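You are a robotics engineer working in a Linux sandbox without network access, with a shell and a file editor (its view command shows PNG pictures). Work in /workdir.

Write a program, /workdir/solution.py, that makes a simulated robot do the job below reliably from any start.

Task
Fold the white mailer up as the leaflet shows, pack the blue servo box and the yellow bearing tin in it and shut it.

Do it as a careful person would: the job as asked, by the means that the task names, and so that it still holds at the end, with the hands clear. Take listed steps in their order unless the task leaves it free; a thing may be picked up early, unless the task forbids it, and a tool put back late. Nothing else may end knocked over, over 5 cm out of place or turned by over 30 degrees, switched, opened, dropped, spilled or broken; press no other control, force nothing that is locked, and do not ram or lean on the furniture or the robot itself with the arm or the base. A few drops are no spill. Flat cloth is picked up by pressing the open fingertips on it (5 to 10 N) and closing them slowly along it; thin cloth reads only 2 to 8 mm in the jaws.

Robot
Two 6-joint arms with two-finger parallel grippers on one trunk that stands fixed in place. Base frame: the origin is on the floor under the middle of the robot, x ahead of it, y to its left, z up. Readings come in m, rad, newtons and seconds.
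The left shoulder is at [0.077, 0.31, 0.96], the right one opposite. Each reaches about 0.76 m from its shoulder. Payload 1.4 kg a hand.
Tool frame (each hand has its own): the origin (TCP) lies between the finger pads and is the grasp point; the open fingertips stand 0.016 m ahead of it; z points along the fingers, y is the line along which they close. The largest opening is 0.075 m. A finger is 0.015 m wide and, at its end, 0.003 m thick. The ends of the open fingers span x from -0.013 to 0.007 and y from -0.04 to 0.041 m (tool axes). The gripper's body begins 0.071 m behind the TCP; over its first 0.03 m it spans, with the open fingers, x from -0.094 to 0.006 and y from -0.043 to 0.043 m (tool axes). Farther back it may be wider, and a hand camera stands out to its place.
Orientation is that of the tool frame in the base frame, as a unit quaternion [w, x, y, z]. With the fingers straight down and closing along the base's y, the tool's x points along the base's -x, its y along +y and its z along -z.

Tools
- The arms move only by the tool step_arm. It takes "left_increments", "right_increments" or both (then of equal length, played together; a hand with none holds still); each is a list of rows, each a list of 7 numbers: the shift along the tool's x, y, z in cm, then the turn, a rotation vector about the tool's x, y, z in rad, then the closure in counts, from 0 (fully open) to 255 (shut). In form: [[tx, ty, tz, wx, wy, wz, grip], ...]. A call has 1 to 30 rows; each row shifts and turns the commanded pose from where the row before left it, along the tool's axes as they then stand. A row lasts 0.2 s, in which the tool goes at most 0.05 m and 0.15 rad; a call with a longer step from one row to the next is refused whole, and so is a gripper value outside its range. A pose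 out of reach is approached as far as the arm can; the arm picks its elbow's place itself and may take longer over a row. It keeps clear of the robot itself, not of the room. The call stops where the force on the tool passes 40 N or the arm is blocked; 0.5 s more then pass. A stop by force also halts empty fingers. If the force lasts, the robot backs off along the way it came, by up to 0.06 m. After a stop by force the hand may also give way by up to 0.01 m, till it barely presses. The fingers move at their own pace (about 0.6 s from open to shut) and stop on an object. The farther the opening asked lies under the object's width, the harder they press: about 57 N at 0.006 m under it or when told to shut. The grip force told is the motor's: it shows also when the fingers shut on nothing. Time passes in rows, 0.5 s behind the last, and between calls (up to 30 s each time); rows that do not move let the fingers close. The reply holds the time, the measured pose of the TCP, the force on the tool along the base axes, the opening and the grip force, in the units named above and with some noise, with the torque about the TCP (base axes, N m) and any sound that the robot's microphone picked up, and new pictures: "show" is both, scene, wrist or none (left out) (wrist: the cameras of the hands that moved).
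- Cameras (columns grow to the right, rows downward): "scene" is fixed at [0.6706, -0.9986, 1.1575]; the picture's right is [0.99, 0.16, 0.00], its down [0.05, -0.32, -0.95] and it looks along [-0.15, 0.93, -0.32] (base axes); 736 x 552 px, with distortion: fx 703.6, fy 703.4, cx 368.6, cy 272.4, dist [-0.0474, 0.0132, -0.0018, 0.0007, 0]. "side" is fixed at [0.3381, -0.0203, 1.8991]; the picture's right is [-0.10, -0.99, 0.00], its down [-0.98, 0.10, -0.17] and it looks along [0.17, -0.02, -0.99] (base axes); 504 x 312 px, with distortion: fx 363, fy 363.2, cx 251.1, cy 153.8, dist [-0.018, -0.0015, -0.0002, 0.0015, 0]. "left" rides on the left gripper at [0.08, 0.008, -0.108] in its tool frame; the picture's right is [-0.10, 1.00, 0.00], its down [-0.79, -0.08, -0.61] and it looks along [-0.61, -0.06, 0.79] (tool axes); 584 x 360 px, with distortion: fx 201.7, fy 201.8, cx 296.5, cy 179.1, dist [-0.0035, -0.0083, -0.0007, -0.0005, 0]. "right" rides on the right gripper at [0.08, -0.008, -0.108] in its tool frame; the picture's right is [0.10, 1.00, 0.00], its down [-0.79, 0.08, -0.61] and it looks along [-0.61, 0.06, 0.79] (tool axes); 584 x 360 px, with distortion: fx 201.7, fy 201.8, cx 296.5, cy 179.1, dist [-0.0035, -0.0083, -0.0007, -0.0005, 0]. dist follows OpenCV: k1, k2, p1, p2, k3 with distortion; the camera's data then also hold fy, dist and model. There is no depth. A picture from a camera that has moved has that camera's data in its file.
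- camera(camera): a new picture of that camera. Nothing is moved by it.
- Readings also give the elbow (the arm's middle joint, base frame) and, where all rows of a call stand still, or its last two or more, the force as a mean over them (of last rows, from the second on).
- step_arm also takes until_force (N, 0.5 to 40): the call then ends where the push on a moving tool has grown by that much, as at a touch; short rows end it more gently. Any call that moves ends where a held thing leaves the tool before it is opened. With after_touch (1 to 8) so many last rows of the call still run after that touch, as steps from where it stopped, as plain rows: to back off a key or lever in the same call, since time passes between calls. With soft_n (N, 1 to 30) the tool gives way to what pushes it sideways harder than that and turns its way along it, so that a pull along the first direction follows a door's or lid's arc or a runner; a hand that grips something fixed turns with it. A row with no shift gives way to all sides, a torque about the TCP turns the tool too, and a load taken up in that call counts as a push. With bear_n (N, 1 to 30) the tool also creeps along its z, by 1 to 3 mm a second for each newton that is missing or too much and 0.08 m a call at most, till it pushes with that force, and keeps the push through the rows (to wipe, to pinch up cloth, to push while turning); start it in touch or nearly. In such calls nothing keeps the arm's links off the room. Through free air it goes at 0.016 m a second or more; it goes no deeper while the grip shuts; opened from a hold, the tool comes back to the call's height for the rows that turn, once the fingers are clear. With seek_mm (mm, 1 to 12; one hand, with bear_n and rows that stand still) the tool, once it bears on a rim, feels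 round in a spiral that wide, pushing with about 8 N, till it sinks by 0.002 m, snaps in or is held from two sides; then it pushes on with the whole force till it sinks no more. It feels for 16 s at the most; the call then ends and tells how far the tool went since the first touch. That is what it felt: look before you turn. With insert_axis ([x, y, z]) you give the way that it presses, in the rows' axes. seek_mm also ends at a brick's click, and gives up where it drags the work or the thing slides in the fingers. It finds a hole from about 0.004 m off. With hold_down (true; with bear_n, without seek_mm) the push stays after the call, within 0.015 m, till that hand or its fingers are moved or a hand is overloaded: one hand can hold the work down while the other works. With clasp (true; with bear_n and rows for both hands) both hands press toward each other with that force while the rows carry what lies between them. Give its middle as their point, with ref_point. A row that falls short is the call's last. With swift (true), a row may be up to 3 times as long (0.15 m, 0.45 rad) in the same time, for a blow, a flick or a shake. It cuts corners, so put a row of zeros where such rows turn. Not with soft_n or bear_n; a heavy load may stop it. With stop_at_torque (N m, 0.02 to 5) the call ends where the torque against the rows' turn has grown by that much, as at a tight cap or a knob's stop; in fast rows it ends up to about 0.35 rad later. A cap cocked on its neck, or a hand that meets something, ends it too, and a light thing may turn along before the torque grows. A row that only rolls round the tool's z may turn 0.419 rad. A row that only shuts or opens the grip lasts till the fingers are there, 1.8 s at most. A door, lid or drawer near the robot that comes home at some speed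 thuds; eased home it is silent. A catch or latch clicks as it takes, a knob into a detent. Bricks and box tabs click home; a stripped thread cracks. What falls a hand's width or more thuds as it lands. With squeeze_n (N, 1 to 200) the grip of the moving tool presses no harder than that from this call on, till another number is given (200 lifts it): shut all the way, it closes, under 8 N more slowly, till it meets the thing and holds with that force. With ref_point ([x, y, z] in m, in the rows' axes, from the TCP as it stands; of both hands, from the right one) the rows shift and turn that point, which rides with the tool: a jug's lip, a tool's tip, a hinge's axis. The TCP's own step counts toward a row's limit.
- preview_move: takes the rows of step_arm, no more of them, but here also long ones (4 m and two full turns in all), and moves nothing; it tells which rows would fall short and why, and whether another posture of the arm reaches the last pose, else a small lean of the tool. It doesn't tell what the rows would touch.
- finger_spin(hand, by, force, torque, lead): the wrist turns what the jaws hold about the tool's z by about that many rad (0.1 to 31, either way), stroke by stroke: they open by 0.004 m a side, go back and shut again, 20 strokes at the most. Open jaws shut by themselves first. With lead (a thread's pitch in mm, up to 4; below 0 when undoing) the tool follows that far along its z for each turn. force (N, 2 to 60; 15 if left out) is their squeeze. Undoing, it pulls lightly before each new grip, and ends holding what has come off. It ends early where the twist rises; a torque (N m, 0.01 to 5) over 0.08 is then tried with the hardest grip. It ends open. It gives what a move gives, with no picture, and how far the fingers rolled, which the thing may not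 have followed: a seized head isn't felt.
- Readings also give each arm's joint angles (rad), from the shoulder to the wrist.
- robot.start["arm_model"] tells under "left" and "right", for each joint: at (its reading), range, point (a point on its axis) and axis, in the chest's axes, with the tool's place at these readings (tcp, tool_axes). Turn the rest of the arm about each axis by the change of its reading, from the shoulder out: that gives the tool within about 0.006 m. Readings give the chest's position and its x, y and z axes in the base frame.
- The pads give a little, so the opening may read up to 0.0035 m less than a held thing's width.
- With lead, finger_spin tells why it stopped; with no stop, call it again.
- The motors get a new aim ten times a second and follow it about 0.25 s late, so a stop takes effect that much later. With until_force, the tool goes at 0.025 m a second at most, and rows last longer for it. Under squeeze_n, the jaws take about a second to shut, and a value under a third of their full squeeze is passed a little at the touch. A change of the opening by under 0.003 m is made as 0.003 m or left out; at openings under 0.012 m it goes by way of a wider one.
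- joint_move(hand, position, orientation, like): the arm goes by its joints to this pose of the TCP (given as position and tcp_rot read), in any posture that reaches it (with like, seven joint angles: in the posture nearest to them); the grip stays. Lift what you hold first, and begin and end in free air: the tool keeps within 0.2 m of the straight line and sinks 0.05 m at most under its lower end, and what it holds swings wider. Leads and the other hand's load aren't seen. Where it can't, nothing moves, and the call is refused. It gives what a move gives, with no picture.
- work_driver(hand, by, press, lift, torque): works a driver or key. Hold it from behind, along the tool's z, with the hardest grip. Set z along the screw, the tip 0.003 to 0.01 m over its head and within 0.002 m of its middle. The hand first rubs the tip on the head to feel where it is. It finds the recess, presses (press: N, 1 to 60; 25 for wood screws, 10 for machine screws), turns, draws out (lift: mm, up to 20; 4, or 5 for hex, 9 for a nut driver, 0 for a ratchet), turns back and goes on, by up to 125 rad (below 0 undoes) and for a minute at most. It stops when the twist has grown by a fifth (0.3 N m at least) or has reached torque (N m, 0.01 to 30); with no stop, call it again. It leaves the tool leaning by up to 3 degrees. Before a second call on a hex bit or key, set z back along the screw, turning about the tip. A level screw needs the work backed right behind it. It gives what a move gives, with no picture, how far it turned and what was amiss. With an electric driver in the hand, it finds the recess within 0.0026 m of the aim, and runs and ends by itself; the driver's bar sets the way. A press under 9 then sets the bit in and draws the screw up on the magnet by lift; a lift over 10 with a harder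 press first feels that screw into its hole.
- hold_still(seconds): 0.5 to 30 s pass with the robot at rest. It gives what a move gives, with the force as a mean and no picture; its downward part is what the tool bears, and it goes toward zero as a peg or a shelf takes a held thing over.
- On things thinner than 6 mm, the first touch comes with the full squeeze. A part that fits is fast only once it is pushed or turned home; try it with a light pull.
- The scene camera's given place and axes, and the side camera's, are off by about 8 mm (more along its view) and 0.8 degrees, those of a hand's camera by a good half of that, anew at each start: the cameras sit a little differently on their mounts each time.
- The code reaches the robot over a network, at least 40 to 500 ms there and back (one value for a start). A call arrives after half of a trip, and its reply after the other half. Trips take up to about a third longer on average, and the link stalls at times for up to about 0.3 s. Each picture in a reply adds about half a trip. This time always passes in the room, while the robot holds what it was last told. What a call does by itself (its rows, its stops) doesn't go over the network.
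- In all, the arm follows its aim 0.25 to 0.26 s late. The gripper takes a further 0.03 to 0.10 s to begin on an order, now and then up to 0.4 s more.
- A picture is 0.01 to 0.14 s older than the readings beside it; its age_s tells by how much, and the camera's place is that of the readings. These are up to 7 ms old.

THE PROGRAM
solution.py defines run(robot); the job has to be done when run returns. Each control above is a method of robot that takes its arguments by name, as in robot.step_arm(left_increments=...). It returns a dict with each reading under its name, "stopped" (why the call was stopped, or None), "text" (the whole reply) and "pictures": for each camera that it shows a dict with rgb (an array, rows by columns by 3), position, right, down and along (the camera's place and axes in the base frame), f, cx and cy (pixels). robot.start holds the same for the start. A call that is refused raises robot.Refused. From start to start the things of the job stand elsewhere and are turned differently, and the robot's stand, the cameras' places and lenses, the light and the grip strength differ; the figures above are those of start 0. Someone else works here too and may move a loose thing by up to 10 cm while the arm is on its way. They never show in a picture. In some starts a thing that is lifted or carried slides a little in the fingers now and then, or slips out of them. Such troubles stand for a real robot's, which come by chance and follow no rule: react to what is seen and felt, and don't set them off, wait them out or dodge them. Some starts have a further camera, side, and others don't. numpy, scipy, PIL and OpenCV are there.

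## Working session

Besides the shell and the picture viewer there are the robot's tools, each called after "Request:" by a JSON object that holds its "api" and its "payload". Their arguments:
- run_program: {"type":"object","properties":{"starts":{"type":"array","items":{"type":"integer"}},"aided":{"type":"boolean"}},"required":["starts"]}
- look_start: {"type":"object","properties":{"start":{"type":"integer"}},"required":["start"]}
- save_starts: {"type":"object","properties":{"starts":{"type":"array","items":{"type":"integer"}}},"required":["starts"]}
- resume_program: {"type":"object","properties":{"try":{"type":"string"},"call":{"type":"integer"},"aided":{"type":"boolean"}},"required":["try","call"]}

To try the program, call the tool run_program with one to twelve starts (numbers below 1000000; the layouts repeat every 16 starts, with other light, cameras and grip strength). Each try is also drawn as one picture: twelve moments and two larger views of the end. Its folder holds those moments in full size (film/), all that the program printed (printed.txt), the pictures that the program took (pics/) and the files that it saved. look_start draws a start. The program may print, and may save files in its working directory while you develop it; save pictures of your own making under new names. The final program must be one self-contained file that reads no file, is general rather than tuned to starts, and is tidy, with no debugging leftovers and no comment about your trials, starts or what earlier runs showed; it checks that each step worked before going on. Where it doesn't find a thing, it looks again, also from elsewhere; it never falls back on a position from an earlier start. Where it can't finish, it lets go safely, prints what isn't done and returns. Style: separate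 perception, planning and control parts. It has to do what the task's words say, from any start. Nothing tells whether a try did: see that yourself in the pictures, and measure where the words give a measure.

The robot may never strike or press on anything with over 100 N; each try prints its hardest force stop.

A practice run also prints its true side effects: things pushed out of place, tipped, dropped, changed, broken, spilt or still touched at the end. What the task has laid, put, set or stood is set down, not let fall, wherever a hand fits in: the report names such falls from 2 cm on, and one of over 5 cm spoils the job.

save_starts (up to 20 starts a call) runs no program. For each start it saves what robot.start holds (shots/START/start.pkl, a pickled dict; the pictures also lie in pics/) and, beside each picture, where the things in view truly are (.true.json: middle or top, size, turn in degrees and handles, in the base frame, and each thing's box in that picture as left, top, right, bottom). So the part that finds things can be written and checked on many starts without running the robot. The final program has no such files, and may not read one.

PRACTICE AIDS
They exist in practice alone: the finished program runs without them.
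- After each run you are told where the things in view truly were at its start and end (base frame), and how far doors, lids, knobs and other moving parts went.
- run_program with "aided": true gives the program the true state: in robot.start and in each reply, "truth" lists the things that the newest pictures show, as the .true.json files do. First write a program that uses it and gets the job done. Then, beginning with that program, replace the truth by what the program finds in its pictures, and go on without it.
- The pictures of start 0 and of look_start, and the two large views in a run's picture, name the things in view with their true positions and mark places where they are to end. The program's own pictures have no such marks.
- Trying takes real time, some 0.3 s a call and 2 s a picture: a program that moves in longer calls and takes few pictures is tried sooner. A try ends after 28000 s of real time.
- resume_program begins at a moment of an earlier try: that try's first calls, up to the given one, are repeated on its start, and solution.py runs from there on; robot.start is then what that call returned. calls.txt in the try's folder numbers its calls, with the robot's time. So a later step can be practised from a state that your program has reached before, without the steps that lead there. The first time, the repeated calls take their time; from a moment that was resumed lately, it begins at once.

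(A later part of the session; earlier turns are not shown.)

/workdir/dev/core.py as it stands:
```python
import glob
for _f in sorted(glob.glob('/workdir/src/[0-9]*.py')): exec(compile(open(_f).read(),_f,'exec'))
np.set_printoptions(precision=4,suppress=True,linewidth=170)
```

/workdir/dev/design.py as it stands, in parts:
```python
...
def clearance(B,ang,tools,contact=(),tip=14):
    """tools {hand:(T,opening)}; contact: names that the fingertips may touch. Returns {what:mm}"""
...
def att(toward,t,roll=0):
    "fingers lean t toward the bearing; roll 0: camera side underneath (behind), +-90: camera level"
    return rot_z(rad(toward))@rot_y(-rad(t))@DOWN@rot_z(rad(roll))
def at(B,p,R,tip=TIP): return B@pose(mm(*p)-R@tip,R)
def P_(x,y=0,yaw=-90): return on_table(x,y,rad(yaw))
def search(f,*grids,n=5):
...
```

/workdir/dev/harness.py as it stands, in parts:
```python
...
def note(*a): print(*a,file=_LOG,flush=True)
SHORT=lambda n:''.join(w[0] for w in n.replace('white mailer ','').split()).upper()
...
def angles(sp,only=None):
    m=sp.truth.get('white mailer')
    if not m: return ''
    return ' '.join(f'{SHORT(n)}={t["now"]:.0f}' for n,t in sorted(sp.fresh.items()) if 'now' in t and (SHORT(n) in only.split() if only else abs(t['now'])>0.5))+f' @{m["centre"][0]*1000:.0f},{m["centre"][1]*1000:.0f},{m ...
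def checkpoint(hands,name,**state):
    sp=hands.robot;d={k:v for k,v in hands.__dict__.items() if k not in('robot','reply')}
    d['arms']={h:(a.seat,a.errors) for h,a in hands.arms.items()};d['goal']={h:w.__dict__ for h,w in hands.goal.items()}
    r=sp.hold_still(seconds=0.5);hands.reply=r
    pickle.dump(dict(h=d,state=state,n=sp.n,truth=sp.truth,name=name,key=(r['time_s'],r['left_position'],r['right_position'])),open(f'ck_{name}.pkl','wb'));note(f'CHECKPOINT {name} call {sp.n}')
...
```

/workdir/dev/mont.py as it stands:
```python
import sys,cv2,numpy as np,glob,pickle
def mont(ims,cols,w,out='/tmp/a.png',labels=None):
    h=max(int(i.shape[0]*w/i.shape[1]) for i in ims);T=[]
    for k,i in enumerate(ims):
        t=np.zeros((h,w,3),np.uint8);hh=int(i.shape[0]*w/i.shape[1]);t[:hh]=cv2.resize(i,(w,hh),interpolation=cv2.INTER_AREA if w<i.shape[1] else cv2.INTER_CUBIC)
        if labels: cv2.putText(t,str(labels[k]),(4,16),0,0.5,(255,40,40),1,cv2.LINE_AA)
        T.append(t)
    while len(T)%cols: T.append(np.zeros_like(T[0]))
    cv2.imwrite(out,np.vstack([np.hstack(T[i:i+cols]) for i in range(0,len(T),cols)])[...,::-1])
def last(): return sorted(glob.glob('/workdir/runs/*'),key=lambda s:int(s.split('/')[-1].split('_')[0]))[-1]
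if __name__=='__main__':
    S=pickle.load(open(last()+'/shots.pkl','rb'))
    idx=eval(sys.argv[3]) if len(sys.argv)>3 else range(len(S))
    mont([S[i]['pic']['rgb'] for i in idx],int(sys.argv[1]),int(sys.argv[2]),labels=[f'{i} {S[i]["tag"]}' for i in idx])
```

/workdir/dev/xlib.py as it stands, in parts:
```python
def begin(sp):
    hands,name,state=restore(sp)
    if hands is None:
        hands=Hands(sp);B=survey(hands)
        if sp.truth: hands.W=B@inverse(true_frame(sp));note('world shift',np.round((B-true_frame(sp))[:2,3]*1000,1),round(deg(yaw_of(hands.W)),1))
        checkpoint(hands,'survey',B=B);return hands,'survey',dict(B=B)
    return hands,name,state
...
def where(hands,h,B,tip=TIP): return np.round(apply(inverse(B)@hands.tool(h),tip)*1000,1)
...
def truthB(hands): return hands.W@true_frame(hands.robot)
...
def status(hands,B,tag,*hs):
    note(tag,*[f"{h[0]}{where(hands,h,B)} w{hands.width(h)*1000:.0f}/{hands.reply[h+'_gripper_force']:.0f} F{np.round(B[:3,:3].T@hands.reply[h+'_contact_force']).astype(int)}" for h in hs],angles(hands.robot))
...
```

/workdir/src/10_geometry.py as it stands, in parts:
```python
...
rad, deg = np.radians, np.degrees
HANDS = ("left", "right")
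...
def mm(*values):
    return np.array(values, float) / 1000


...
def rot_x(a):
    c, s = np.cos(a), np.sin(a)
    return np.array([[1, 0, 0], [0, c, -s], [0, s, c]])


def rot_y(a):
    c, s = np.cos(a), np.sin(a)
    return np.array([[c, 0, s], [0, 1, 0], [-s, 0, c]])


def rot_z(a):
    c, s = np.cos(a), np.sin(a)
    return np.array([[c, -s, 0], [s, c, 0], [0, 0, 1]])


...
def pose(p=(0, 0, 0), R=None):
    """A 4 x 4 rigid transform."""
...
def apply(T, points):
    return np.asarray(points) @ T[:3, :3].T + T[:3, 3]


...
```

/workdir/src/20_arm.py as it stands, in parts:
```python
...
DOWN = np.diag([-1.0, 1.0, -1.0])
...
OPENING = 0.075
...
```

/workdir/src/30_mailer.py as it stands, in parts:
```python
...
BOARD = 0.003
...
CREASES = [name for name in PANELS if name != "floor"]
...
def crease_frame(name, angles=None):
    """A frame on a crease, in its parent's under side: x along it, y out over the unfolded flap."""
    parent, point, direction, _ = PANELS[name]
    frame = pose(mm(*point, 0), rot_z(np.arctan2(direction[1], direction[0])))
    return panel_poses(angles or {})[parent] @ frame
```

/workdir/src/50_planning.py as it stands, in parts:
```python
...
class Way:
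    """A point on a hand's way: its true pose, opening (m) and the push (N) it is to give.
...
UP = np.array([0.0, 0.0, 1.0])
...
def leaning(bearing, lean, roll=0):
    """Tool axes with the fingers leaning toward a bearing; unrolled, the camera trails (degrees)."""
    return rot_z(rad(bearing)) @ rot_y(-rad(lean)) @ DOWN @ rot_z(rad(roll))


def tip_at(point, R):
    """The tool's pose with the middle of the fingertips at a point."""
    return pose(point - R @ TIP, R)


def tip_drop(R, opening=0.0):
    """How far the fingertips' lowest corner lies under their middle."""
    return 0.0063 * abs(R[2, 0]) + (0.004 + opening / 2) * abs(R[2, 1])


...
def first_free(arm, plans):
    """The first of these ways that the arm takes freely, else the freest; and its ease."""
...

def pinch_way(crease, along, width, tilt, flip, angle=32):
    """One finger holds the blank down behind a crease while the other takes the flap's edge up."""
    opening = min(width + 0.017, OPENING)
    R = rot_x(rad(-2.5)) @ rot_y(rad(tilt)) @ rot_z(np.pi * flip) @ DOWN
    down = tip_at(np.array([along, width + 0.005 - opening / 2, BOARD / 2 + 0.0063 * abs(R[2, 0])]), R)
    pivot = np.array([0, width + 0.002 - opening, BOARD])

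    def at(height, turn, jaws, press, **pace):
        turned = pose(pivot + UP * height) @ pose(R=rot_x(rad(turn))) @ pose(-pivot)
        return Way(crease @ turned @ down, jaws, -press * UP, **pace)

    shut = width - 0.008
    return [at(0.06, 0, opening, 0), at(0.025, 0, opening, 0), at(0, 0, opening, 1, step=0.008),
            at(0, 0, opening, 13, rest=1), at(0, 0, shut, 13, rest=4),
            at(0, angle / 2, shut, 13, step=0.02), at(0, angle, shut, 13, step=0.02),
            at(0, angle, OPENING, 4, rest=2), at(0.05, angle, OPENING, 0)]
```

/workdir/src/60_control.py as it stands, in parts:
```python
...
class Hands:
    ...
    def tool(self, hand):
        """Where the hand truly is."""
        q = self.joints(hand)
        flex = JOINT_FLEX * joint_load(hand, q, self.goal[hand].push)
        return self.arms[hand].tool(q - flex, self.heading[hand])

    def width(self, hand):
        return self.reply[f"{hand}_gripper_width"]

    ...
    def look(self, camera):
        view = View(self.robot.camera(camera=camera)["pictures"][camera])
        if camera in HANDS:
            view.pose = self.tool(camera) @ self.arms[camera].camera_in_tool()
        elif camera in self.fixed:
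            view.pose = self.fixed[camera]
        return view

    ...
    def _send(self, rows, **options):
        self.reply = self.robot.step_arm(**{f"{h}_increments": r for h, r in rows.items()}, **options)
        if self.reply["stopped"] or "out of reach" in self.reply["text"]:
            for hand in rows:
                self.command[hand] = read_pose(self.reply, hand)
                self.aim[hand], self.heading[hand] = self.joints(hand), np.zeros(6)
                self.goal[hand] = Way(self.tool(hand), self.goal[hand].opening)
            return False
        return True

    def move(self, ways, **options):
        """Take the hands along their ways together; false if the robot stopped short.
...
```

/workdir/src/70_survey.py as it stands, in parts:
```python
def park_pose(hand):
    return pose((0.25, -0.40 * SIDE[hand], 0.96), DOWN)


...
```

Request:
{"api": "resume_program", "payload": {"try": "008_start2", "call": 40, "aided": true}}

```text
start 2: the program ran to its end; ended at 125 s after 10 calls; force stops 0; side effects: none; picture: runs/027_start2/film.png
truly, at the start (base frame, m): white mailer middle [0.41, 0.05, 0.741], turned -77.0 degrees; blue servo box middle [0.467, 0.336, 0.75], turned -33.0 degrees; white mailer inside top [0.414, 0.051, 0.743], turned -77.0 degrees; yellow bearing tin middle [0.488, -0.346, 0.748], turned 44.0 degrees; white mailer right front ear middle [0.354, -0.086, 0.741], turned to -0.0 degrees (shut 90.0, open 0.0); white mailer right outer wall middle [0.438, -0.075, 0.741], turned to -0.0 degrees (shut 90.0, open 0.0); white mailer right wall top middle [0.445, -0.107, 0.741], turned to 0.0 degrees (shut 90.0, open 0.0); white mailer right inner wall middle [0.453, -0.138, 0.741], turned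 to 0.0 degrees (shut 90.0, open 0.0); white mailer front wall middle [0.326, 0.031, 0.741], turned to 0.0 degrees (shut 90.0, open 0.0); white mailer right back ear middle [0.519, -0.048, 0.741], turned to 0.0 degrees (shut 90.0, open 0.0); white mailer back wall middle [0.494, 0.069, 0.741], turned to -0.0 degrees (shut 90.0, open 0.0); white mailer left front ear middle [0.301, 0.148, 0.741], turned to -0.0 degrees (shut 90.0, open 0.0); white mailer left outer wall middle [0.381, 0.175, 0.741], turned to -0.0 degrees (shut 90.0, open 0.0); white mailer right lid wing middle [0.601, -0.018, 0.741], turned to 0.0 degrees (shut 90.0, open 0.0); white mailer left inner wall middle [0.367, 0.238, 0.741], turned to 0.0 degrees (shut 90.0, open 0.0); white mailer left wall top middle [0.374, 0.207, 0.741], turned to 0.0 degrees (shut 90.0, open 0.0)
truly, at the end (base frame, m): white mailer middle [0.39, 0.006, 0.742], turned -86.0 degrees; blue servo box middle [0.467, 0.336, 0.75], turned -33.0 degrees; white mailer inside top [0.394, 0.006, 0.743], turned -86.0 degrees; yellow bearing tin middle [0.488, -0.346, 0.748], turned 44.0 degrees; white mailer left lid wing middle [0.553, 0.127, 0.746], turned to 11.4 degrees (shut 90.0, open 0.0); white mailer left back ear middle [0.466, 0.132, 0.742], turned to 0.2 degrees (shut 90.0, open 0.0); white mailer lid middle [0.56, 0.019, 0.742], turned to 0.0 degrees (shut 90.0, open 0.0); white mailer tuck flap middle [0.641, 0.024, 0.742], turned to 0.3 degrees (shut 90.0, open 0.0); white mailer back wall middle [0.476, 0.012, 0.742], turned to -0.1 degrees (shut 90.0, open 0.0); white mailer left outer wall middle [0.381, 0.134, 0.742], turned to 0.1 degrees (shut 90.0, open 0.0); white mailer left wall top middle [0.378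, 0.166, 0.742], turned to 0.0 degrees (shut 90.0, open 0.0); white mailer left inner wall middle [0.376, 0.199, 0.742], turned to 0.0 degrees (shut 90.0, open 0.0); white mailer right lid wing middle [0.569, -0.09, 0.742], turned to 0.1 degrees (shut 90.0, open 0.0); mailer leaflet middle [0.798, 0.054, 0.873], turned -92.0 degrees; white mailer right back ear middle [0.483, -0.107, 0.742], turned to 0.0 degrees (shut 90.0, open 0.0); white mailer left front ear middle [0.297, 0.119, 0.742], turned to 0.0 degrees (shut 90.0, open 0.0)
truly, parts that move: white mailer right front ear turns from 90 (shut) to 0 (open) degrees: -0 at the start, -0 to 0.1 on the way, 0.1 at the end; white mailer right outer wall turns from 90 (shut) to 0 (open) degrees: -0 at the start, -0 to -0 on the way, 0 at the end; white mailer right wall top turns from 90 (shut) to 0 (open) degrees: 0 at the start, 0 to 0 on the way, 0 at the end; white mailer right inner wall turns from 90 (shut) to 0 (open) degrees: 0 at the start, 0 to 0 on the way, 0 at the end; white mailer front wall turns from 90 (shut) to 0 (open) degrees: 0 at the start, 0 to 0 on the way, 0 at the end; white mailer right back ear turns from 90 (shut) to 0 (open) degrees: 0 at the start, 0 to 0 on the way, 0 at the end; white mailer back wall turns from 90 (shut) to 0 (open) degrees: -0 at the start, -0.1 to -0 on the way, -0.1 at the end; white mailer left front ear turns from 90 (shut) to 0 (open) degrees: -0 at the start, -0 to -0 on the way, 0 at the end
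```

```bash
cd /workdir; dev/lg
```

```text
resumed /workdir/runs/008_start2/ck_survey.pkl 0.0004
 @391,6,-86
CHECKPOINT P call 43
4.9410318374113205 30.094319307558152
down l[-110. 176.7 8. ] w68/0 F[0 -2 16] @391,6,-86
pinch l[-109. 176.8 8.1] w60/9 F[0 -1 18] @391,8,-85
up l[-103.4 175.8 22.1] w48/0 F[-2 -5 14] LLW=11 @390,6,-86
free l[-108.7 178.1 67.5] w74/0 F[-1 0 0] LLW=11 @390,6,-86
CHECKPOINT wing call 50
calls 50 real 46
```

```bash
cd /workdir; cat >> dev/design.py <<'EOF'
def polar(along,r,th,off=0): return np.array([along,r*np.cos(rad(th))+off*np.sin(rad(th)),1.5+r*np.sin(rad(th))-off*np.cos(rad(th))])
def cp(name,ang,along,r,th,off): return apply(crease_frame(name,{k:rad(v) for k,v in ang.items()}),polar(along,r,th,off)/1000)*1000
EOF
cat > dev/d1.py <<'EOF'
from design import *
Bs=[P_(.32),P_(.40)]
print('holder1')
def f(b,l,r,x,y):
    for B in Bs: yield clearance(B,{'back wall':105,'lid':6},{'right':(at(B,(x,y,7),att(b,l,r)),0)},['floor','front wall'])
search(f,range(135,181,15),(20,30,40),(-90,-45,0,45,90),(70,),(-20,0),n=4)
print('holder2')
def f(b,l,r,x,y):
    for B in Bs:
        for th in(110,140): yield clearance(B,{'back wall':th,'lid':6},{'right':(at(B,(x,y,7),att(b,l,r)),0)},['floor','right outer wall','right wall top','right inner wall','right front ear'])
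search(f,range(150,196,15),(20,30,40),(-90,-45,0,45,90),(150,),(-20,),n=4)
print('pusher')
def f(b,l,r,b2,l2):
    for B in Bs:
        for th in(0,30,60,90,120,145):
            u=min(th/60,1)
            yield clearance(B,{'back wall':th,'left lid wing':15},{'left':(at(B,cp('back wall',{},-125+12*u,124,th,-5+11*u),att(b+(b2-b)*u,l+(l2-l)*u,r)),0)},['left lid wing'],tip=30)
search(f,(0,10),(55,),(-90,90),(0,-10,-20),(55,65,75),n=4)
EOF
cd dev; python3 d1.py
```

```text
holder1
12 (150, 40, -90, 70, 0) r:tuck flap 12, r:table 14, r:floor 15, r:right outer wall 16
9 (135, 30, -90, 70, -20) r:shelf 9, r:tuck flap 10, r:table 17, r:right lid wing 17
8 (135, 40, -90, 70, 0) r:shelf 8, r:table 14, r:tuck flap 15, r:floor 15
7 (150, 40, -90, 70, -20) r:shelf 7, r:table 14, r:floor 15, r:right outer wall 16
holder2
15 (165, 30, 90, 150, -20) r:shelf 15, r:right lid wing 16, r:table 17, r:right wall top 18
14 (180, 40, 90, 150, -20) r:table 14, r:right inner wall 15, r:right wall top 15, r:right outer wall 17
12 (195, 40, 90, 150, -20) r:right back ear 12, r:right lid wing 13, r:table 14, r:right wall top 15
10 (165, 40, 90, 150, -20) r:shelf 10, r:table 14, r:right wall top 15, r:right inner wall 15
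pusher
7 (10, 55, -90, 0, 75) l:table 7, l:left lid wing 9, l:shelf 13, l:lid 23
4 (10, 55, -90, 0, 65) l:left lid wing 4, l:table 7, l:shelf 13, l:lid 23
3 (10, 55, -90, 0, 55) l:left lid wing 3, l:table 7, l:shelf 13, l:lid 22
-26 (0, 55, -90, 0, 55) l:reach -26, l:left lid wing 3, l:table 7, l:shelf 13
```

```bash
cd /workdir; cat >> src/50_planning.py <<'EOF'
def hold_way(box, spot, R, press=12):
    """A shut hand comes down on a flat panel and presses it to the table; and its way back."""
    R = box[:3, :3] @ R
    point = apply(box, mm(*spot, 3)) + UP * tip_drop(R)

    def at(height, force=0, **pace):
        return Way(tip_at(point + height * UP, R), 0, -force * UP, **pace)

    return ([at(0.08), at(0.025), at(0, 1, step=0.008), at(0, press, rest=1)],
            [at(0, 1), at(0.012, step=0.008), at(0.08)])


def round_crease(crease, along, radius, angle, behind):
    """A point behind a flap that stands at an angle (mm, degrees)."""
    return apply(crease, mm(along, 0, 1.5) + rot_x(rad(angle)) @ mm(0, radius, -behind))


EOF
cat > dev/x.py <<'EOF'
def main(sp):
    hands,name,S=begin(sp);B=S['B'];C=B@crease_frame('back wall');Rb=B[:3,:3]
    on,off=hold_way(B,(70,-5),leaning(150,38,-90))
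    def W(th,x=None,**k):
        u=min(th/60,1);R=Rb@leaning(10-10*u,55+17*u,-90)
        return Way(tip_at(round_crease(C,-125+12*u if x is None else x,124,th,-2+8*u),R),0,**k)
    R=Rb@leaning(10,55,-90)
    def U(x,z,f=(0,0,0),**k): return Way(tip_at(apply(B,mm(x,180,z))+UP*tip_drop(R),R),0,Rb@f,**k)
    hands.move({'right':on,'left':[U(-152,60),U(-152,25),U(-152,0,(0,0,-1.5),step=.008),U(-152,0,(0,0,-1.5))]});status(hands,B,'down',*HANDS)
    hands.move({'left':U(-123,0,(1.5,0,-1),step=.006,rest=1)});status(hands,B,'under','left')
    for ths in((8,20),(35,50),(65,80),(95,110)):
        hands.move({'left':[W(t,step=.015) for t in ths]});status(hands,B,ths[-1],'left')
    hands.look('scene')
    hands.move({'left':[W(t,step=.02) for t in(90,70,45)]});status(hands,B,'back','left')
    on2,off2=hold_way(B,(150,-20),leaning(172,33,90))
    hands.move({'right':off+on2});status(hands,B,'hold2','right')
    for ths in((60,75,90,105),(120,135),(147,)):
        hands.move({'left':[W(t,step=.015) for t in ths]});status(hands,B,ths[-1],'left')
    hands.look('scene');hands.reply=sp.hold_still(seconds=4)
    hands.move({'left':[W(t,step=.02) for t in(130,110,90,72)]+[W(72,-200)]});status(hands,B,'free','left')
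    hands.move({'right':off2});hands.look('scene')
    checkpoint(hands,'back',B=truthB(hands))
EOF
dev/mk dev/x.py
```

```text
(no output)
```

Request:
{"api": "resume_program", "payload": {"try": "027_start2", "call": 50, "aided": true}}

```text
start 2: the program ran to its end; ended at 169 s after 20 calls; force stops 1, the hardest at 40 N; side effects: none; picture: runs/028_start2/film.png
truly, at the start (base frame, m): white mailer middle [0.41, 0.05, 0.741], turned -77.0 degrees; blue servo box middle [0.467, 0.336, 0.75], turned -33.0 degrees; white mailer inside top [0.414, 0.051, 0.743], turned -77.0 degrees; yellow bearing tin middle [0.488, -0.346, 0.748], turned 44.0 degrees; white mailer right front ear middle [0.354, -0.086, 0.741], turned to -0.0 degrees (shut 90.0, open 0.0); white mailer right outer wall middle [0.438, -0.075, 0.741], turned to -0.0 degrees (shut 90.0, open 0.0); white mailer right wall top middle [0.445, -0.107, 0.741], turned to 0.0 degrees (shut 90.0, open 0.0); white mailer right inner wall middle [0.453, -0.138, 0.741], turned to 0.0 degrees (shut 90.0, open 0.0); white mailer front wall middle [0.326, 0.031, 0.741], turned to 0.0 degrees (shut 90.0, open 0.0); white mailer right back ear middle [0.519, -0.048, 0.741], turned to 0.0 degrees (shut 90.0, open 0.0); white mailer back wall middle [0.494, 0.069, 0.741], turned to -0.0 degrees (shut 90.0, open 0.0); white mailer left front ear middle [0.301, 0.148, 0.741], turned to -0.0 degrees (shut 90.0, open 0.0); white mailer left outer wall middle [0.381, 0.175, 0.741], turned to -0.0 degrees (shut 90.0, open 0.0); white mailer right lid wing middle [0.601, -0.018, 0.741], turned to 0.0 degrees (shut 90.0, open 0.0); white mailer left inner wall middle [0.367, 0.238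, 0.741], turned to 0.0 degrees (shut 90.0, open 0.0); white mailer left wall top middle [0.374, 0.207, 0.741], turned to 0.0 degrees (shut 90.0, open 0.0)
truly, at the end (base frame, m): white mailer middle [0.386, 0.009, 0.742], turned -83.0 degrees; blue servo box middle [0.467, 0.336, 0.75], turned -33.0 degrees; white mailer inside top [0.39, 0.009, 0.743], turned -83.0 degrees; yellow bearing tin middle [0.488, -0.346, 0.748], turned 44.0 degrees; white mailer left back ear middle [0.455, 0.139, 0.742], turned to 0.0 degrees (shut 90.0, open 0.0); white mailer right outer wall middle [0.403, -0.118, 0.742], turned to 0.4 degrees (shut 90.0, open 0.0); white mailer right wall top middle [0.407, -0.151, 0.742], turned to 0.2 degrees (shut 90.0, open 0.0); white mailer left lid wing middle [0.543, 0.136, 0.751], turned to 25.5 degrees (shut 90.0, open 0.0); white mailer right inner wall middle [0.411, -0.183, 0.743], turned to 0.2 degrees (shut 90.0, open 0.0); white mailer left inner wall middle [0.362, 0.2, 0.742], turned to -0.1 degrees (shut 90.0, open 0.0); white mailer left wall top middle [0.366, 0.168, 0.742], turned to -0.1 degrees (shut 90.0, open 0.0); white mailer right back ear middle [0.486, -0.099, 0.742], turned to 1.3 degrees (shut 90.0, open 0.0); white mailer right front ear middle [0.318, -0.121, 0.742], turned to 0.7 degrees (shut 90.0, open 0.0); white mailer left outer wall middle [0.37, 0.136, 0.742], turned to 0.1 degrees (shut 90.0, open 0.0); white mailer back wall middle [0.472, 0.02, 0.742], turned to -0.5 degrees (shut 90.0, open 0.0); white mailer front wall middle [0.301, -0.002, 0.742], turned to 0.3 degrees (shut 90.0, open 0.0)
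truly, parts that move: white mailer right front ear turns from 90 (shut) to 0 (open) degrees: -0 at the start, -0 to 5.2 on the way, 0.7 at the end; white mailer right outer wall turns from 90 (shut) to 0 (open) degrees: -0 at the start, -0 to 5.3 on the way, 0.4 at the end; white mailer right wall top turns from 90 (shut) to 0 (open) degrees: 0 at the start, 0 to 0.2 on the way, 0.2 at the end; white mailer right inner wall turns from 90 (shut) to 0 (open) degrees: 0 at the start, 0 to 0.2 on the way, 0.2 at the end; white mailer front wall turns from 90 (shut) to 0 (open) degrees: 0 at the start, 0 to 0.3 on the way, 0.3 at the end; white mailer right back ear turns from 90 (shut) to 0 (open) degrees: 0 at the start, 0 to 3.3 on the way, 1.3 at the end; white mailer back wall turns from 90 (shut) to 0 (open) degrees: -0 at the start, -0.5 to 13 on the way, -0.5 at the end; white mailer left front ear turns from 90 (shut) to 0 (open) degrees: -0 at the start, -0 to -0 on the way, -0 at the end
```

```bash
cd /workdir; dev/lg; python3 dev/mont.py 3 500
```

```text
resumed /workdir/runs/027_start2/ck_wing.pkl 0.0007
down l[-154.3 178.8 1.1] w0/18 F[1 -3 1] r[67.5 -10.8 5. ] w0/41 F[4 -5 20] LLW=11 @392,8,-86
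 #53 stopped in row 5 (left hand): the force on the tool passed its limit at 40 N (the readings are from after the stop); the commanded pose is now the measured one stopped in row 5 (left hand): the f
under l[-132.4 177.5 1.4] w0/0 F[-1 2 -1] LLW=14 @392,8,-86
20 l[-124.9 173.6 32.4] w0/0 F[-1 8 -4] BW=5 LLW=25 L=2 RBE=2 RFE=2 ROW=2 @391,4,-86 tilt 2
50 l[-121. 146.7 78.4] w0/0 F[-2 6 -3] BW=13 LLW=47 L=7 RBE=3 RFE=5 ROW=5 @385,7,-83 tilt 5
80 l[-112.3 86. 119.1] w0/0 F[-3 6 -2] LLW=26 RBE=1 RFE=1 @386,9,-83
110 l[-113.7 21. 116.4] w0/0 F[-2 3 -1] RBE=1 RFE=1 @386,9,-83
back l[-116. 146.1 85.2] w0/0 F[2 -7 2] LLW=26 RBE=1 RFE=1 TF=1 @386,9,-83
hold2 r[123.7 21. 34.5] w0/42 F[1 -2 0] LLW=26 RBE=1 RFE=1 RLW=1 TF=1 @386,9,-83
105 l[-110.3 30.4 119.3] w0/0 F[-1 3 -1] RBE=1 RFE=1 RLW=1 @386,9,-83
135 l[-112.2 -28.8 91.9] w0/0 F[0 2 -1] RBE=1 RFE=1 RLW=1 @386,9,-83
147 l[-113.4 -45.8 73.4] w0/0 F[-3 2 0] RBE=1 RFE=1 @386,9,-83
free l[-200.9 98.8 118.4] w0/0 F[4 -5 2] LLW=26 RBE=1 RFE=1 RLW=1 @386,9,-83
CHECKPOINT back call 70
calls 70 real 59
```

```bash
cd /workdir; tail -22 runs/028_start2/calls.txt | cut -c1-260
```

```text
49 123.4 s step_arm
50 124.5 s hold_still
51 131.1 s step_arm
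52 132.5 s step_arm
53 133.9 s step_arm
54 135.3 s step_arm
55 136.7 s step_arm
56 138.4 s step_arm
57 140.2 s step_arm
58 140.2 s camera
59 142.7 s step_arm
60 149.3 s step_arm
61 152.3 s step_arm
62 155.1 s step_arm
63 156.8 s step_arm
64 157.9 s step_arm
65 157.9 s camera
66 162.6 s hold_still
67 165.7 s step_arm
68 167.7 s step_arm
69 167.8 s camera
70 168.9 s hold_still
```

View /workdir/runs/028_start2/film.png

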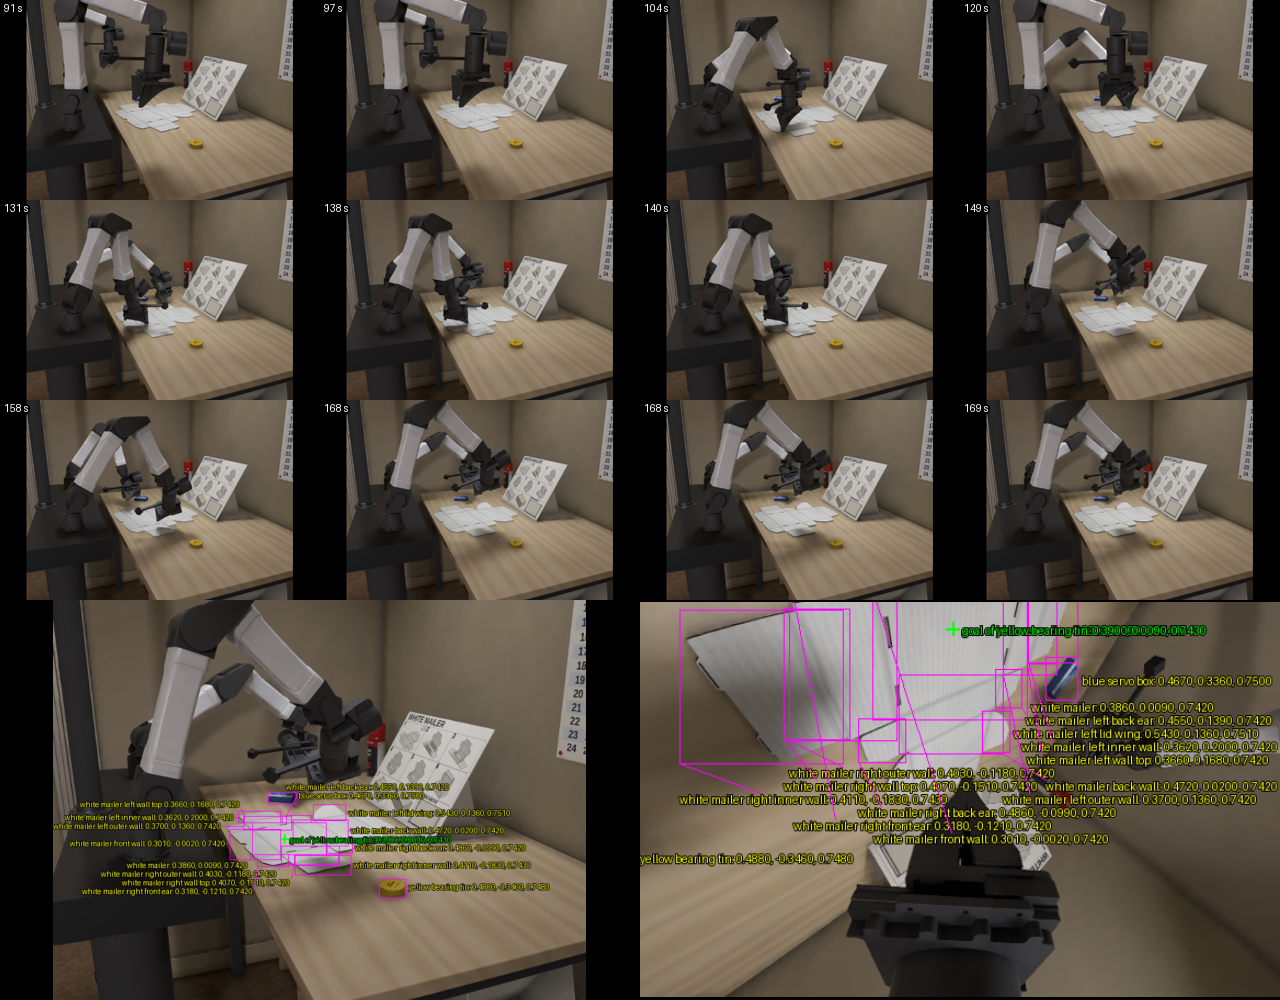

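```bash
cd /workdir; python3 - <<'EOF'
s=open('src/60_control.py').read()
s=s.replace('''            for hand in rows:
                self.command''','''            for hand in HANDS if self.reply["stopped"] else rows:
                self.command''')
open('src/60_control.py','w').write(s)
s=open('src/50_planning.py').read()
a=s.index('def pinch_way');b=s.index('def hold_way')
s=s[:a]+'''def pinch_way(crease, along, width, tilt, flip, turns=(16, 32), press=13, behind=0.006):
    """One finger holds the blank down behind a crease while the other takes the flap's edge up."""
    opening = min(width + behind + 0.008, OPENING)
    R = rot_x(rad(-2.5)) @ rot_y(rad(tilt)) @ rot_z(np.pi * flip) @ DOWN
    down = tip_at(np.array([along, opening / 2 - behind, BOARD / 2 + 0.0063 * abs(R[2, 0])]), R)
    pivot = np.array([0, -behind - 0.004, BOARD])

    def at(height, turn, jaws, force, **pace):
        turned = pose(pivot + UP * height) @ pose(R=rot_x(rad(turn))) @ pose(-pivot)
        return Way(crease @ turned @ down, jaws, -force * UP, **pace)

    shut = width - 0.015
    return [at(0.06, 0, opening, 0), at(0.025, 0, opening, 0), at(0, 0, opening, 1, step=0.008),
            at(0, 0, opening, press, rest=1), at(0, 0, shut, press, rest=4),
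            *[at(0, turn, shut, press, step=0.02) for turn in turns],
            at(0, turns[-1], OPENING, 4, rest=2), at(0.05, turns[-1], OPENING, 0)]


'''+s[b:]
open('src/50_planning.py','w').write(s)
EOF
cat > dev/x.py <<'EOF'
def main(sp):
    hands,name,S=begin(sp);B=S['B']
    for h,n,al,wd,sq,pr,be,flip in(('right','right lid wing',-.18,.0505,9,13,.003,1),('left','left lid wing',.18,.0505,20,22,.003,0),('right','right wall top',0,.0655,9,18,.002,1),('left','left wall top',0,.0655,20,22,.002,0)):
        B=truthB(hands);C=B@crease_frame(n);T=(10,20,30,40)
        w,e=first_free(hands.arms[h],(pinch_way(C,al,wd,t*(1 if flip else -1),flip,T,pr,be) for t in range(0,41,5)));note(n,sq,pr,round(e,1),round(deg(np.arccos(-w[0].tool[2,2]))))
        def st(tag): note(' ',tag,where(hands,h,C),round(hands.width(h)*1000,1),hands.reply[h+'_gripper_force'],angles(sp,' '.join(SHORT(k) for k in CREASES if k.startswith(n) or 'top' in n and k==h+' inner wall')))
        hands.move({h:w[:4]});st('down')
        hands.move({h:w[4]},squeeze_n=sq);st('pinch')
        for k,t in enumerate(T): hands.move({h:w[5+k]});st(t)
        hands.move({h:w[-2:]});st('free')
        hands.move({h:park_pose(h)})
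EOF
dev/mk dev/x.py
```

```text
(no output)
```

Request:
{"api": "resume_program", "payload": {"try": "027_start2", "call": 43, "aided": true}}

```text
start 2: the program ran to its end; ended at 187 s after 32 calls; force stops 0; side effects: none; picture: runs/029_start2/film.png
truly, at the start (base frame, m): white mailer middle [0.41, 0.05, 0.741], turned -77.0 degrees; blue servo box middle [0.467, 0.336, 0.75], turned -33.0 degrees; white mailer inside top [0.414, 0.051, 0.743], turned -77.0 degrees; yellow bearing tin middle [0.488, -0.346, 0.748], turned 44.0 degrees; white mailer right front ear middle [0.354, -0.086, 0.741], turned to -0.0 degrees (shut 90.0, open 0.0); white mailer right outer wall middle [0.438, -0.075, 0.741], turned to -0.0 degrees (shut 90.0, open 0.0); white mailer right wall top middle [0.445, -0.107, 0.741], turned to 0.0 degrees (shut 90.0, open 0.0); white mailer right inner wall middle [0.453, -0.138, 0.741], turned to 0.0 degrees (shut 90.0, open 0.0); white mailer front wall middle [0.326, 0.031, 0.741], turned to 0.0 degrees (shut 90.0, open 0.0); white mailer right back ear middle [0.519, -0.048, 0.741], turned to 0.0 degrees (shut 90.0, open 0.0); white mailer back wall middle [0.494, 0.069, 0.741], turned to -0.0 degrees (shut 90.0, open 0.0); white mailer left front ear middle [0.301, 0.148, 0.741], turned to -0.0 degrees (shut 90.0, open 0.0); white mailer left outer wall middle [0.381, 0.175, 0.741], turned to -0.0 degrees (shut 90.0, open 0.0); white mailer right lid wing middle [0.601, -0.018, 0.741], turned to 0.0 degrees (shut 90.0, open 0.0); white mailer left inner wall middle [0.367, 0.238, 0.741], turned to 0.0 degrees (shut 90.0, open 0.0); white mailer left wall top middle [0.374, 0.207, 0.741], turned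 to 0.0 degrees (shut 90.0, open 0.0)
truly, at the end (base frame, m): white mailer middle [0.39, 0.002, 0.742], turned -87.0 degrees; blue servo box middle [0.467, 0.336, 0.75], turned -33.0 degrees; white mailer inside top [0.394, 0.003, 0.743], turned -87.0 degrees; yellow bearing tin middle [0.488, -0.346, 0.748], turned 44.0 degrees; white mailer right inner wall middle [0.401, -0.19, 0.748], turned to 12.6 degrees (shut 90.0, open 0.0); white mailer left inner wall middle [0.379, 0.194, 0.75], turned to 15.1 degrees (shut 90.0, open 0.0); white mailer right wall top middle [0.399, -0.158, 0.741], turned to -0.0 degrees (shut 90.0, open 0.0); white mailer right front ear middle [0.312, -0.122, 0.742], turned to 0.1 degrees (shut 90.0, open 0.0); white mailer left wall top middle [0.38, 0.163, 0.742], turned to 1.0 degrees (shut 90.0, open 0.0); white mailer left front ear middle [0.298, 0.117, 0.742], turned to 0.0 degrees (shut 90.0, open 0.0); white mailer right outer wall middle [0.397, -0.125, 0.742], turned to 0.0 degrees (shut 90.0, open 0.0); white mailer left outer wall middle [0.382, 0.13, 0.742], turned to -0.0 degrees (shut 90.0, open 0.0); white mailer right back ear middle [0.481, -0.112, 0.742], turned to 0.2 degrees (shut 90.0, open 0.0); white mailer left back ear middle [0.467, 0.127, 0.742], turned to 0.2 degrees (shut 90.0, open 0.0)
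truly, parts that move: white mailer right front ear turns from 90 (shut) to 0 (open) degrees: -0 at the start, -0 to 0.1 on the way, 0.1 at the end; white mailer right outer wall turns from 90 (shut) to 0 (open) degrees: -0 at the start, -0.2 to -0 on the way, 0 at the end; white mailer right wall top turns from 90 (shut) to 0 (open) degrees: 0 at the start, 0 to 14.3 on the way, -0 at the end; white mailer right inner wall turns from 90 (shut) to 0 (open) degrees: 0 at the start, 0 to 36.4 on the way, 12.6 at the end; white mailer front wall turns from 90 (shut) to 0 (open) degrees: 0 at the start, 0 to 0 on the way, 0 at the end; white mailer right back ear turns from 90 (shut) to 0 (open) degrees: 0 at the start, 0 to 0.2 on the way, 0.2 at the end; white mailer back wall turns from 90 (shut) to 0 (open) degrees: -0 at the start, -0.1 to -0 on the way, -0 at the end; white mailer left front ear turns from 90 (shut) to 0 (open) degrees: -0 at the start, -0 to -0 on the way, 0 at the end
```

```bash
cd /workdir; dev/lg
```

```text
resumed /workdir/runs/027_start2/ck_P.pkl 0.0004
right lid wing 9 13 6.2 35
 down [-177.1 27.8 6.4] 61.7 0.0 RLW=0 @391,6,-86
 pinch [-177. 27.3 6.9] 48.8 6.6 RLW=0 @392,3,-86
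 10 [-176.9 24.2 11.2] 48.5 5.8 RLW=9 @392,3,-86
 20 [-176.9 23.4 16.2] 45.7 7.9 RLW=19 @392,3,-86
 30 [-176.6 21.1 20. ] 45.7 7.3 RLW=29 @392,3,-86
 40 [-177.5 18.6 24.2] 45.5 5.9 RLW=39 @392,3,-86
 free [-179.8 22.7 80.2] 75.0 0.2 RLW=12 @392,3,-86
left lid wing 20 22 5.7 35
 #52 stopped in row 18 (left hand): the arm was blocked (hand on something outside); the commanded pose is now the measured one stopped in row 18 (left hand): the arm was blocked (hand on something ou
 down [174. 28.5 3.9] 61.5 0.0 LLW=0 @392,3,-86
 #53 stopped in row 8 (left hand): the arm was blocked (hand on something outside); the commanded pose is now the measured one stopped in row 8 (left hand): the arm was blocked (hand on something outs
 pinch [176.1 27.8 4. ] 44.0 0.0 LLW=0 @392,4,-86
 #54 stopped in row 4 (left hand): the arm was blocked (hand on something outside); the commanded pose is now the measured one stopped in row 4 (left hand): the arm was blocked (hand on something outs
 10 [175.1 27.6 7.4] 37.2 0.1 LLW=0 @391,2,-87
 20 [176.5 24.7 15.6] 36.5 0.1 LLW=0 @390,2,-86
 30 [176.5 23. 19.5] 36.2 0.2 LLW=0 @390,2,-86
 40 [177.1 20.5 23.1] 36.0 0.1 LLW=0 @390,2,-86
 free [171. 24.4 57.8] 75.0 0.1 LLW=0 @390,1,-87
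right wall top 9 18 4.2 2
 down [-0. 35.9 2. ] 74.7 0.1 RIW=-0 RWT=0 @390,1,-87
 pinch [0.5 36.2 2.1] 64.8 7.7 RIW=-0 RWT=1 @389,-4,-86
 10 [-0.1 34.5 7.6] 64.5 7.0 RIW=5 RWT=5 @389,-4,-87
 20 [0.6 33.3 14. ] 61.7 9.7 RIW=11 RWT=10 @389,-3,-87
 30 [1.1 31.4 19.1] 61.2 7.2 RIW=17 RWT=14 @389,-3,-87
 40 [1.7 29.5 24.3] 56.0 6.3 RIW=36 RWT=6 @390,-2,-87
 free [-2.9 29.4 82.8] 75.0 0.1 RIW=13 RWT=-0 @390,-1,-87
left wall top 20 22 2.6 2
 down [-9.8 38.5 4.2] 74.7 0.0 LIW=0 LWT=1 @390,-1,-87
 pinch [-11.8 38.6 3.9] 62.5 15.8 LIW=-0 LWT=1 @389,5,-87
 10 [-9.6 37.2 9.8] 62.2 16.1 LIW=5 LWT=5 @389,5,-87
 20 [-10. 36.9 16. ] 59.2 16.0 LIW=15 LWT=7 @389,5,-87
 30 [-10.6 35. 21.8] 58.5 15.1 LIW=28 LWT=5 @389,5,-87
 40 [-10.7 32.6 26.5] 57.3 14.3 LIW=42 LWT=2 @389,5,-87
 free [-4.3 32.1 74.7] 75.0 0.0 LIW=15 LWT=1 @390,2,-87
calls 75 real 140
```

```bash
cd /workdir; ls; ls src dev runs; wc -l src/*
```

```text
__pycache__
dev
pics
runs
shots
solution.py
src
start0
dev:
__pycache__
bot.py
cam.py
core.py
d1.py
d2.py
d3.py
design.py
flat.py
geo.py
guard.pkl
harness.py
k0.py
kin.py
leaf.py
lg
mk
mont.py
summ.py
t1.py
t2.py
t3.py
t4.py
t5.py
t6.py
t7.py
t8.py
x.py
xlib.py

runs:
002_start0
003_start1
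004_start1
005_start1
006_start2
007_start9
008_start2
009_start2
010_start2
011_start2
012_start2
013_start2
014_start2
015_start2
016_start2
017_start2
018_start2
019_start2
020_start2
021_start2
022_start2
023_start2
024_start2
025_start2
026_start2
027_start2
028_start2
029_start2

src:
10_geometry.py
20_arm.py
30_mailer.py
40_perception.py
50_planning.py
60_control.py
70_survey.py
  104 src/10_geometry.py
  125 src/20_arm.py
   97 src/30_mailer.py
  198 src/40_perception.py
  150 src/50_planning.py
  119 src/60_control.py
   60 src/70_survey.py
  853 total
```

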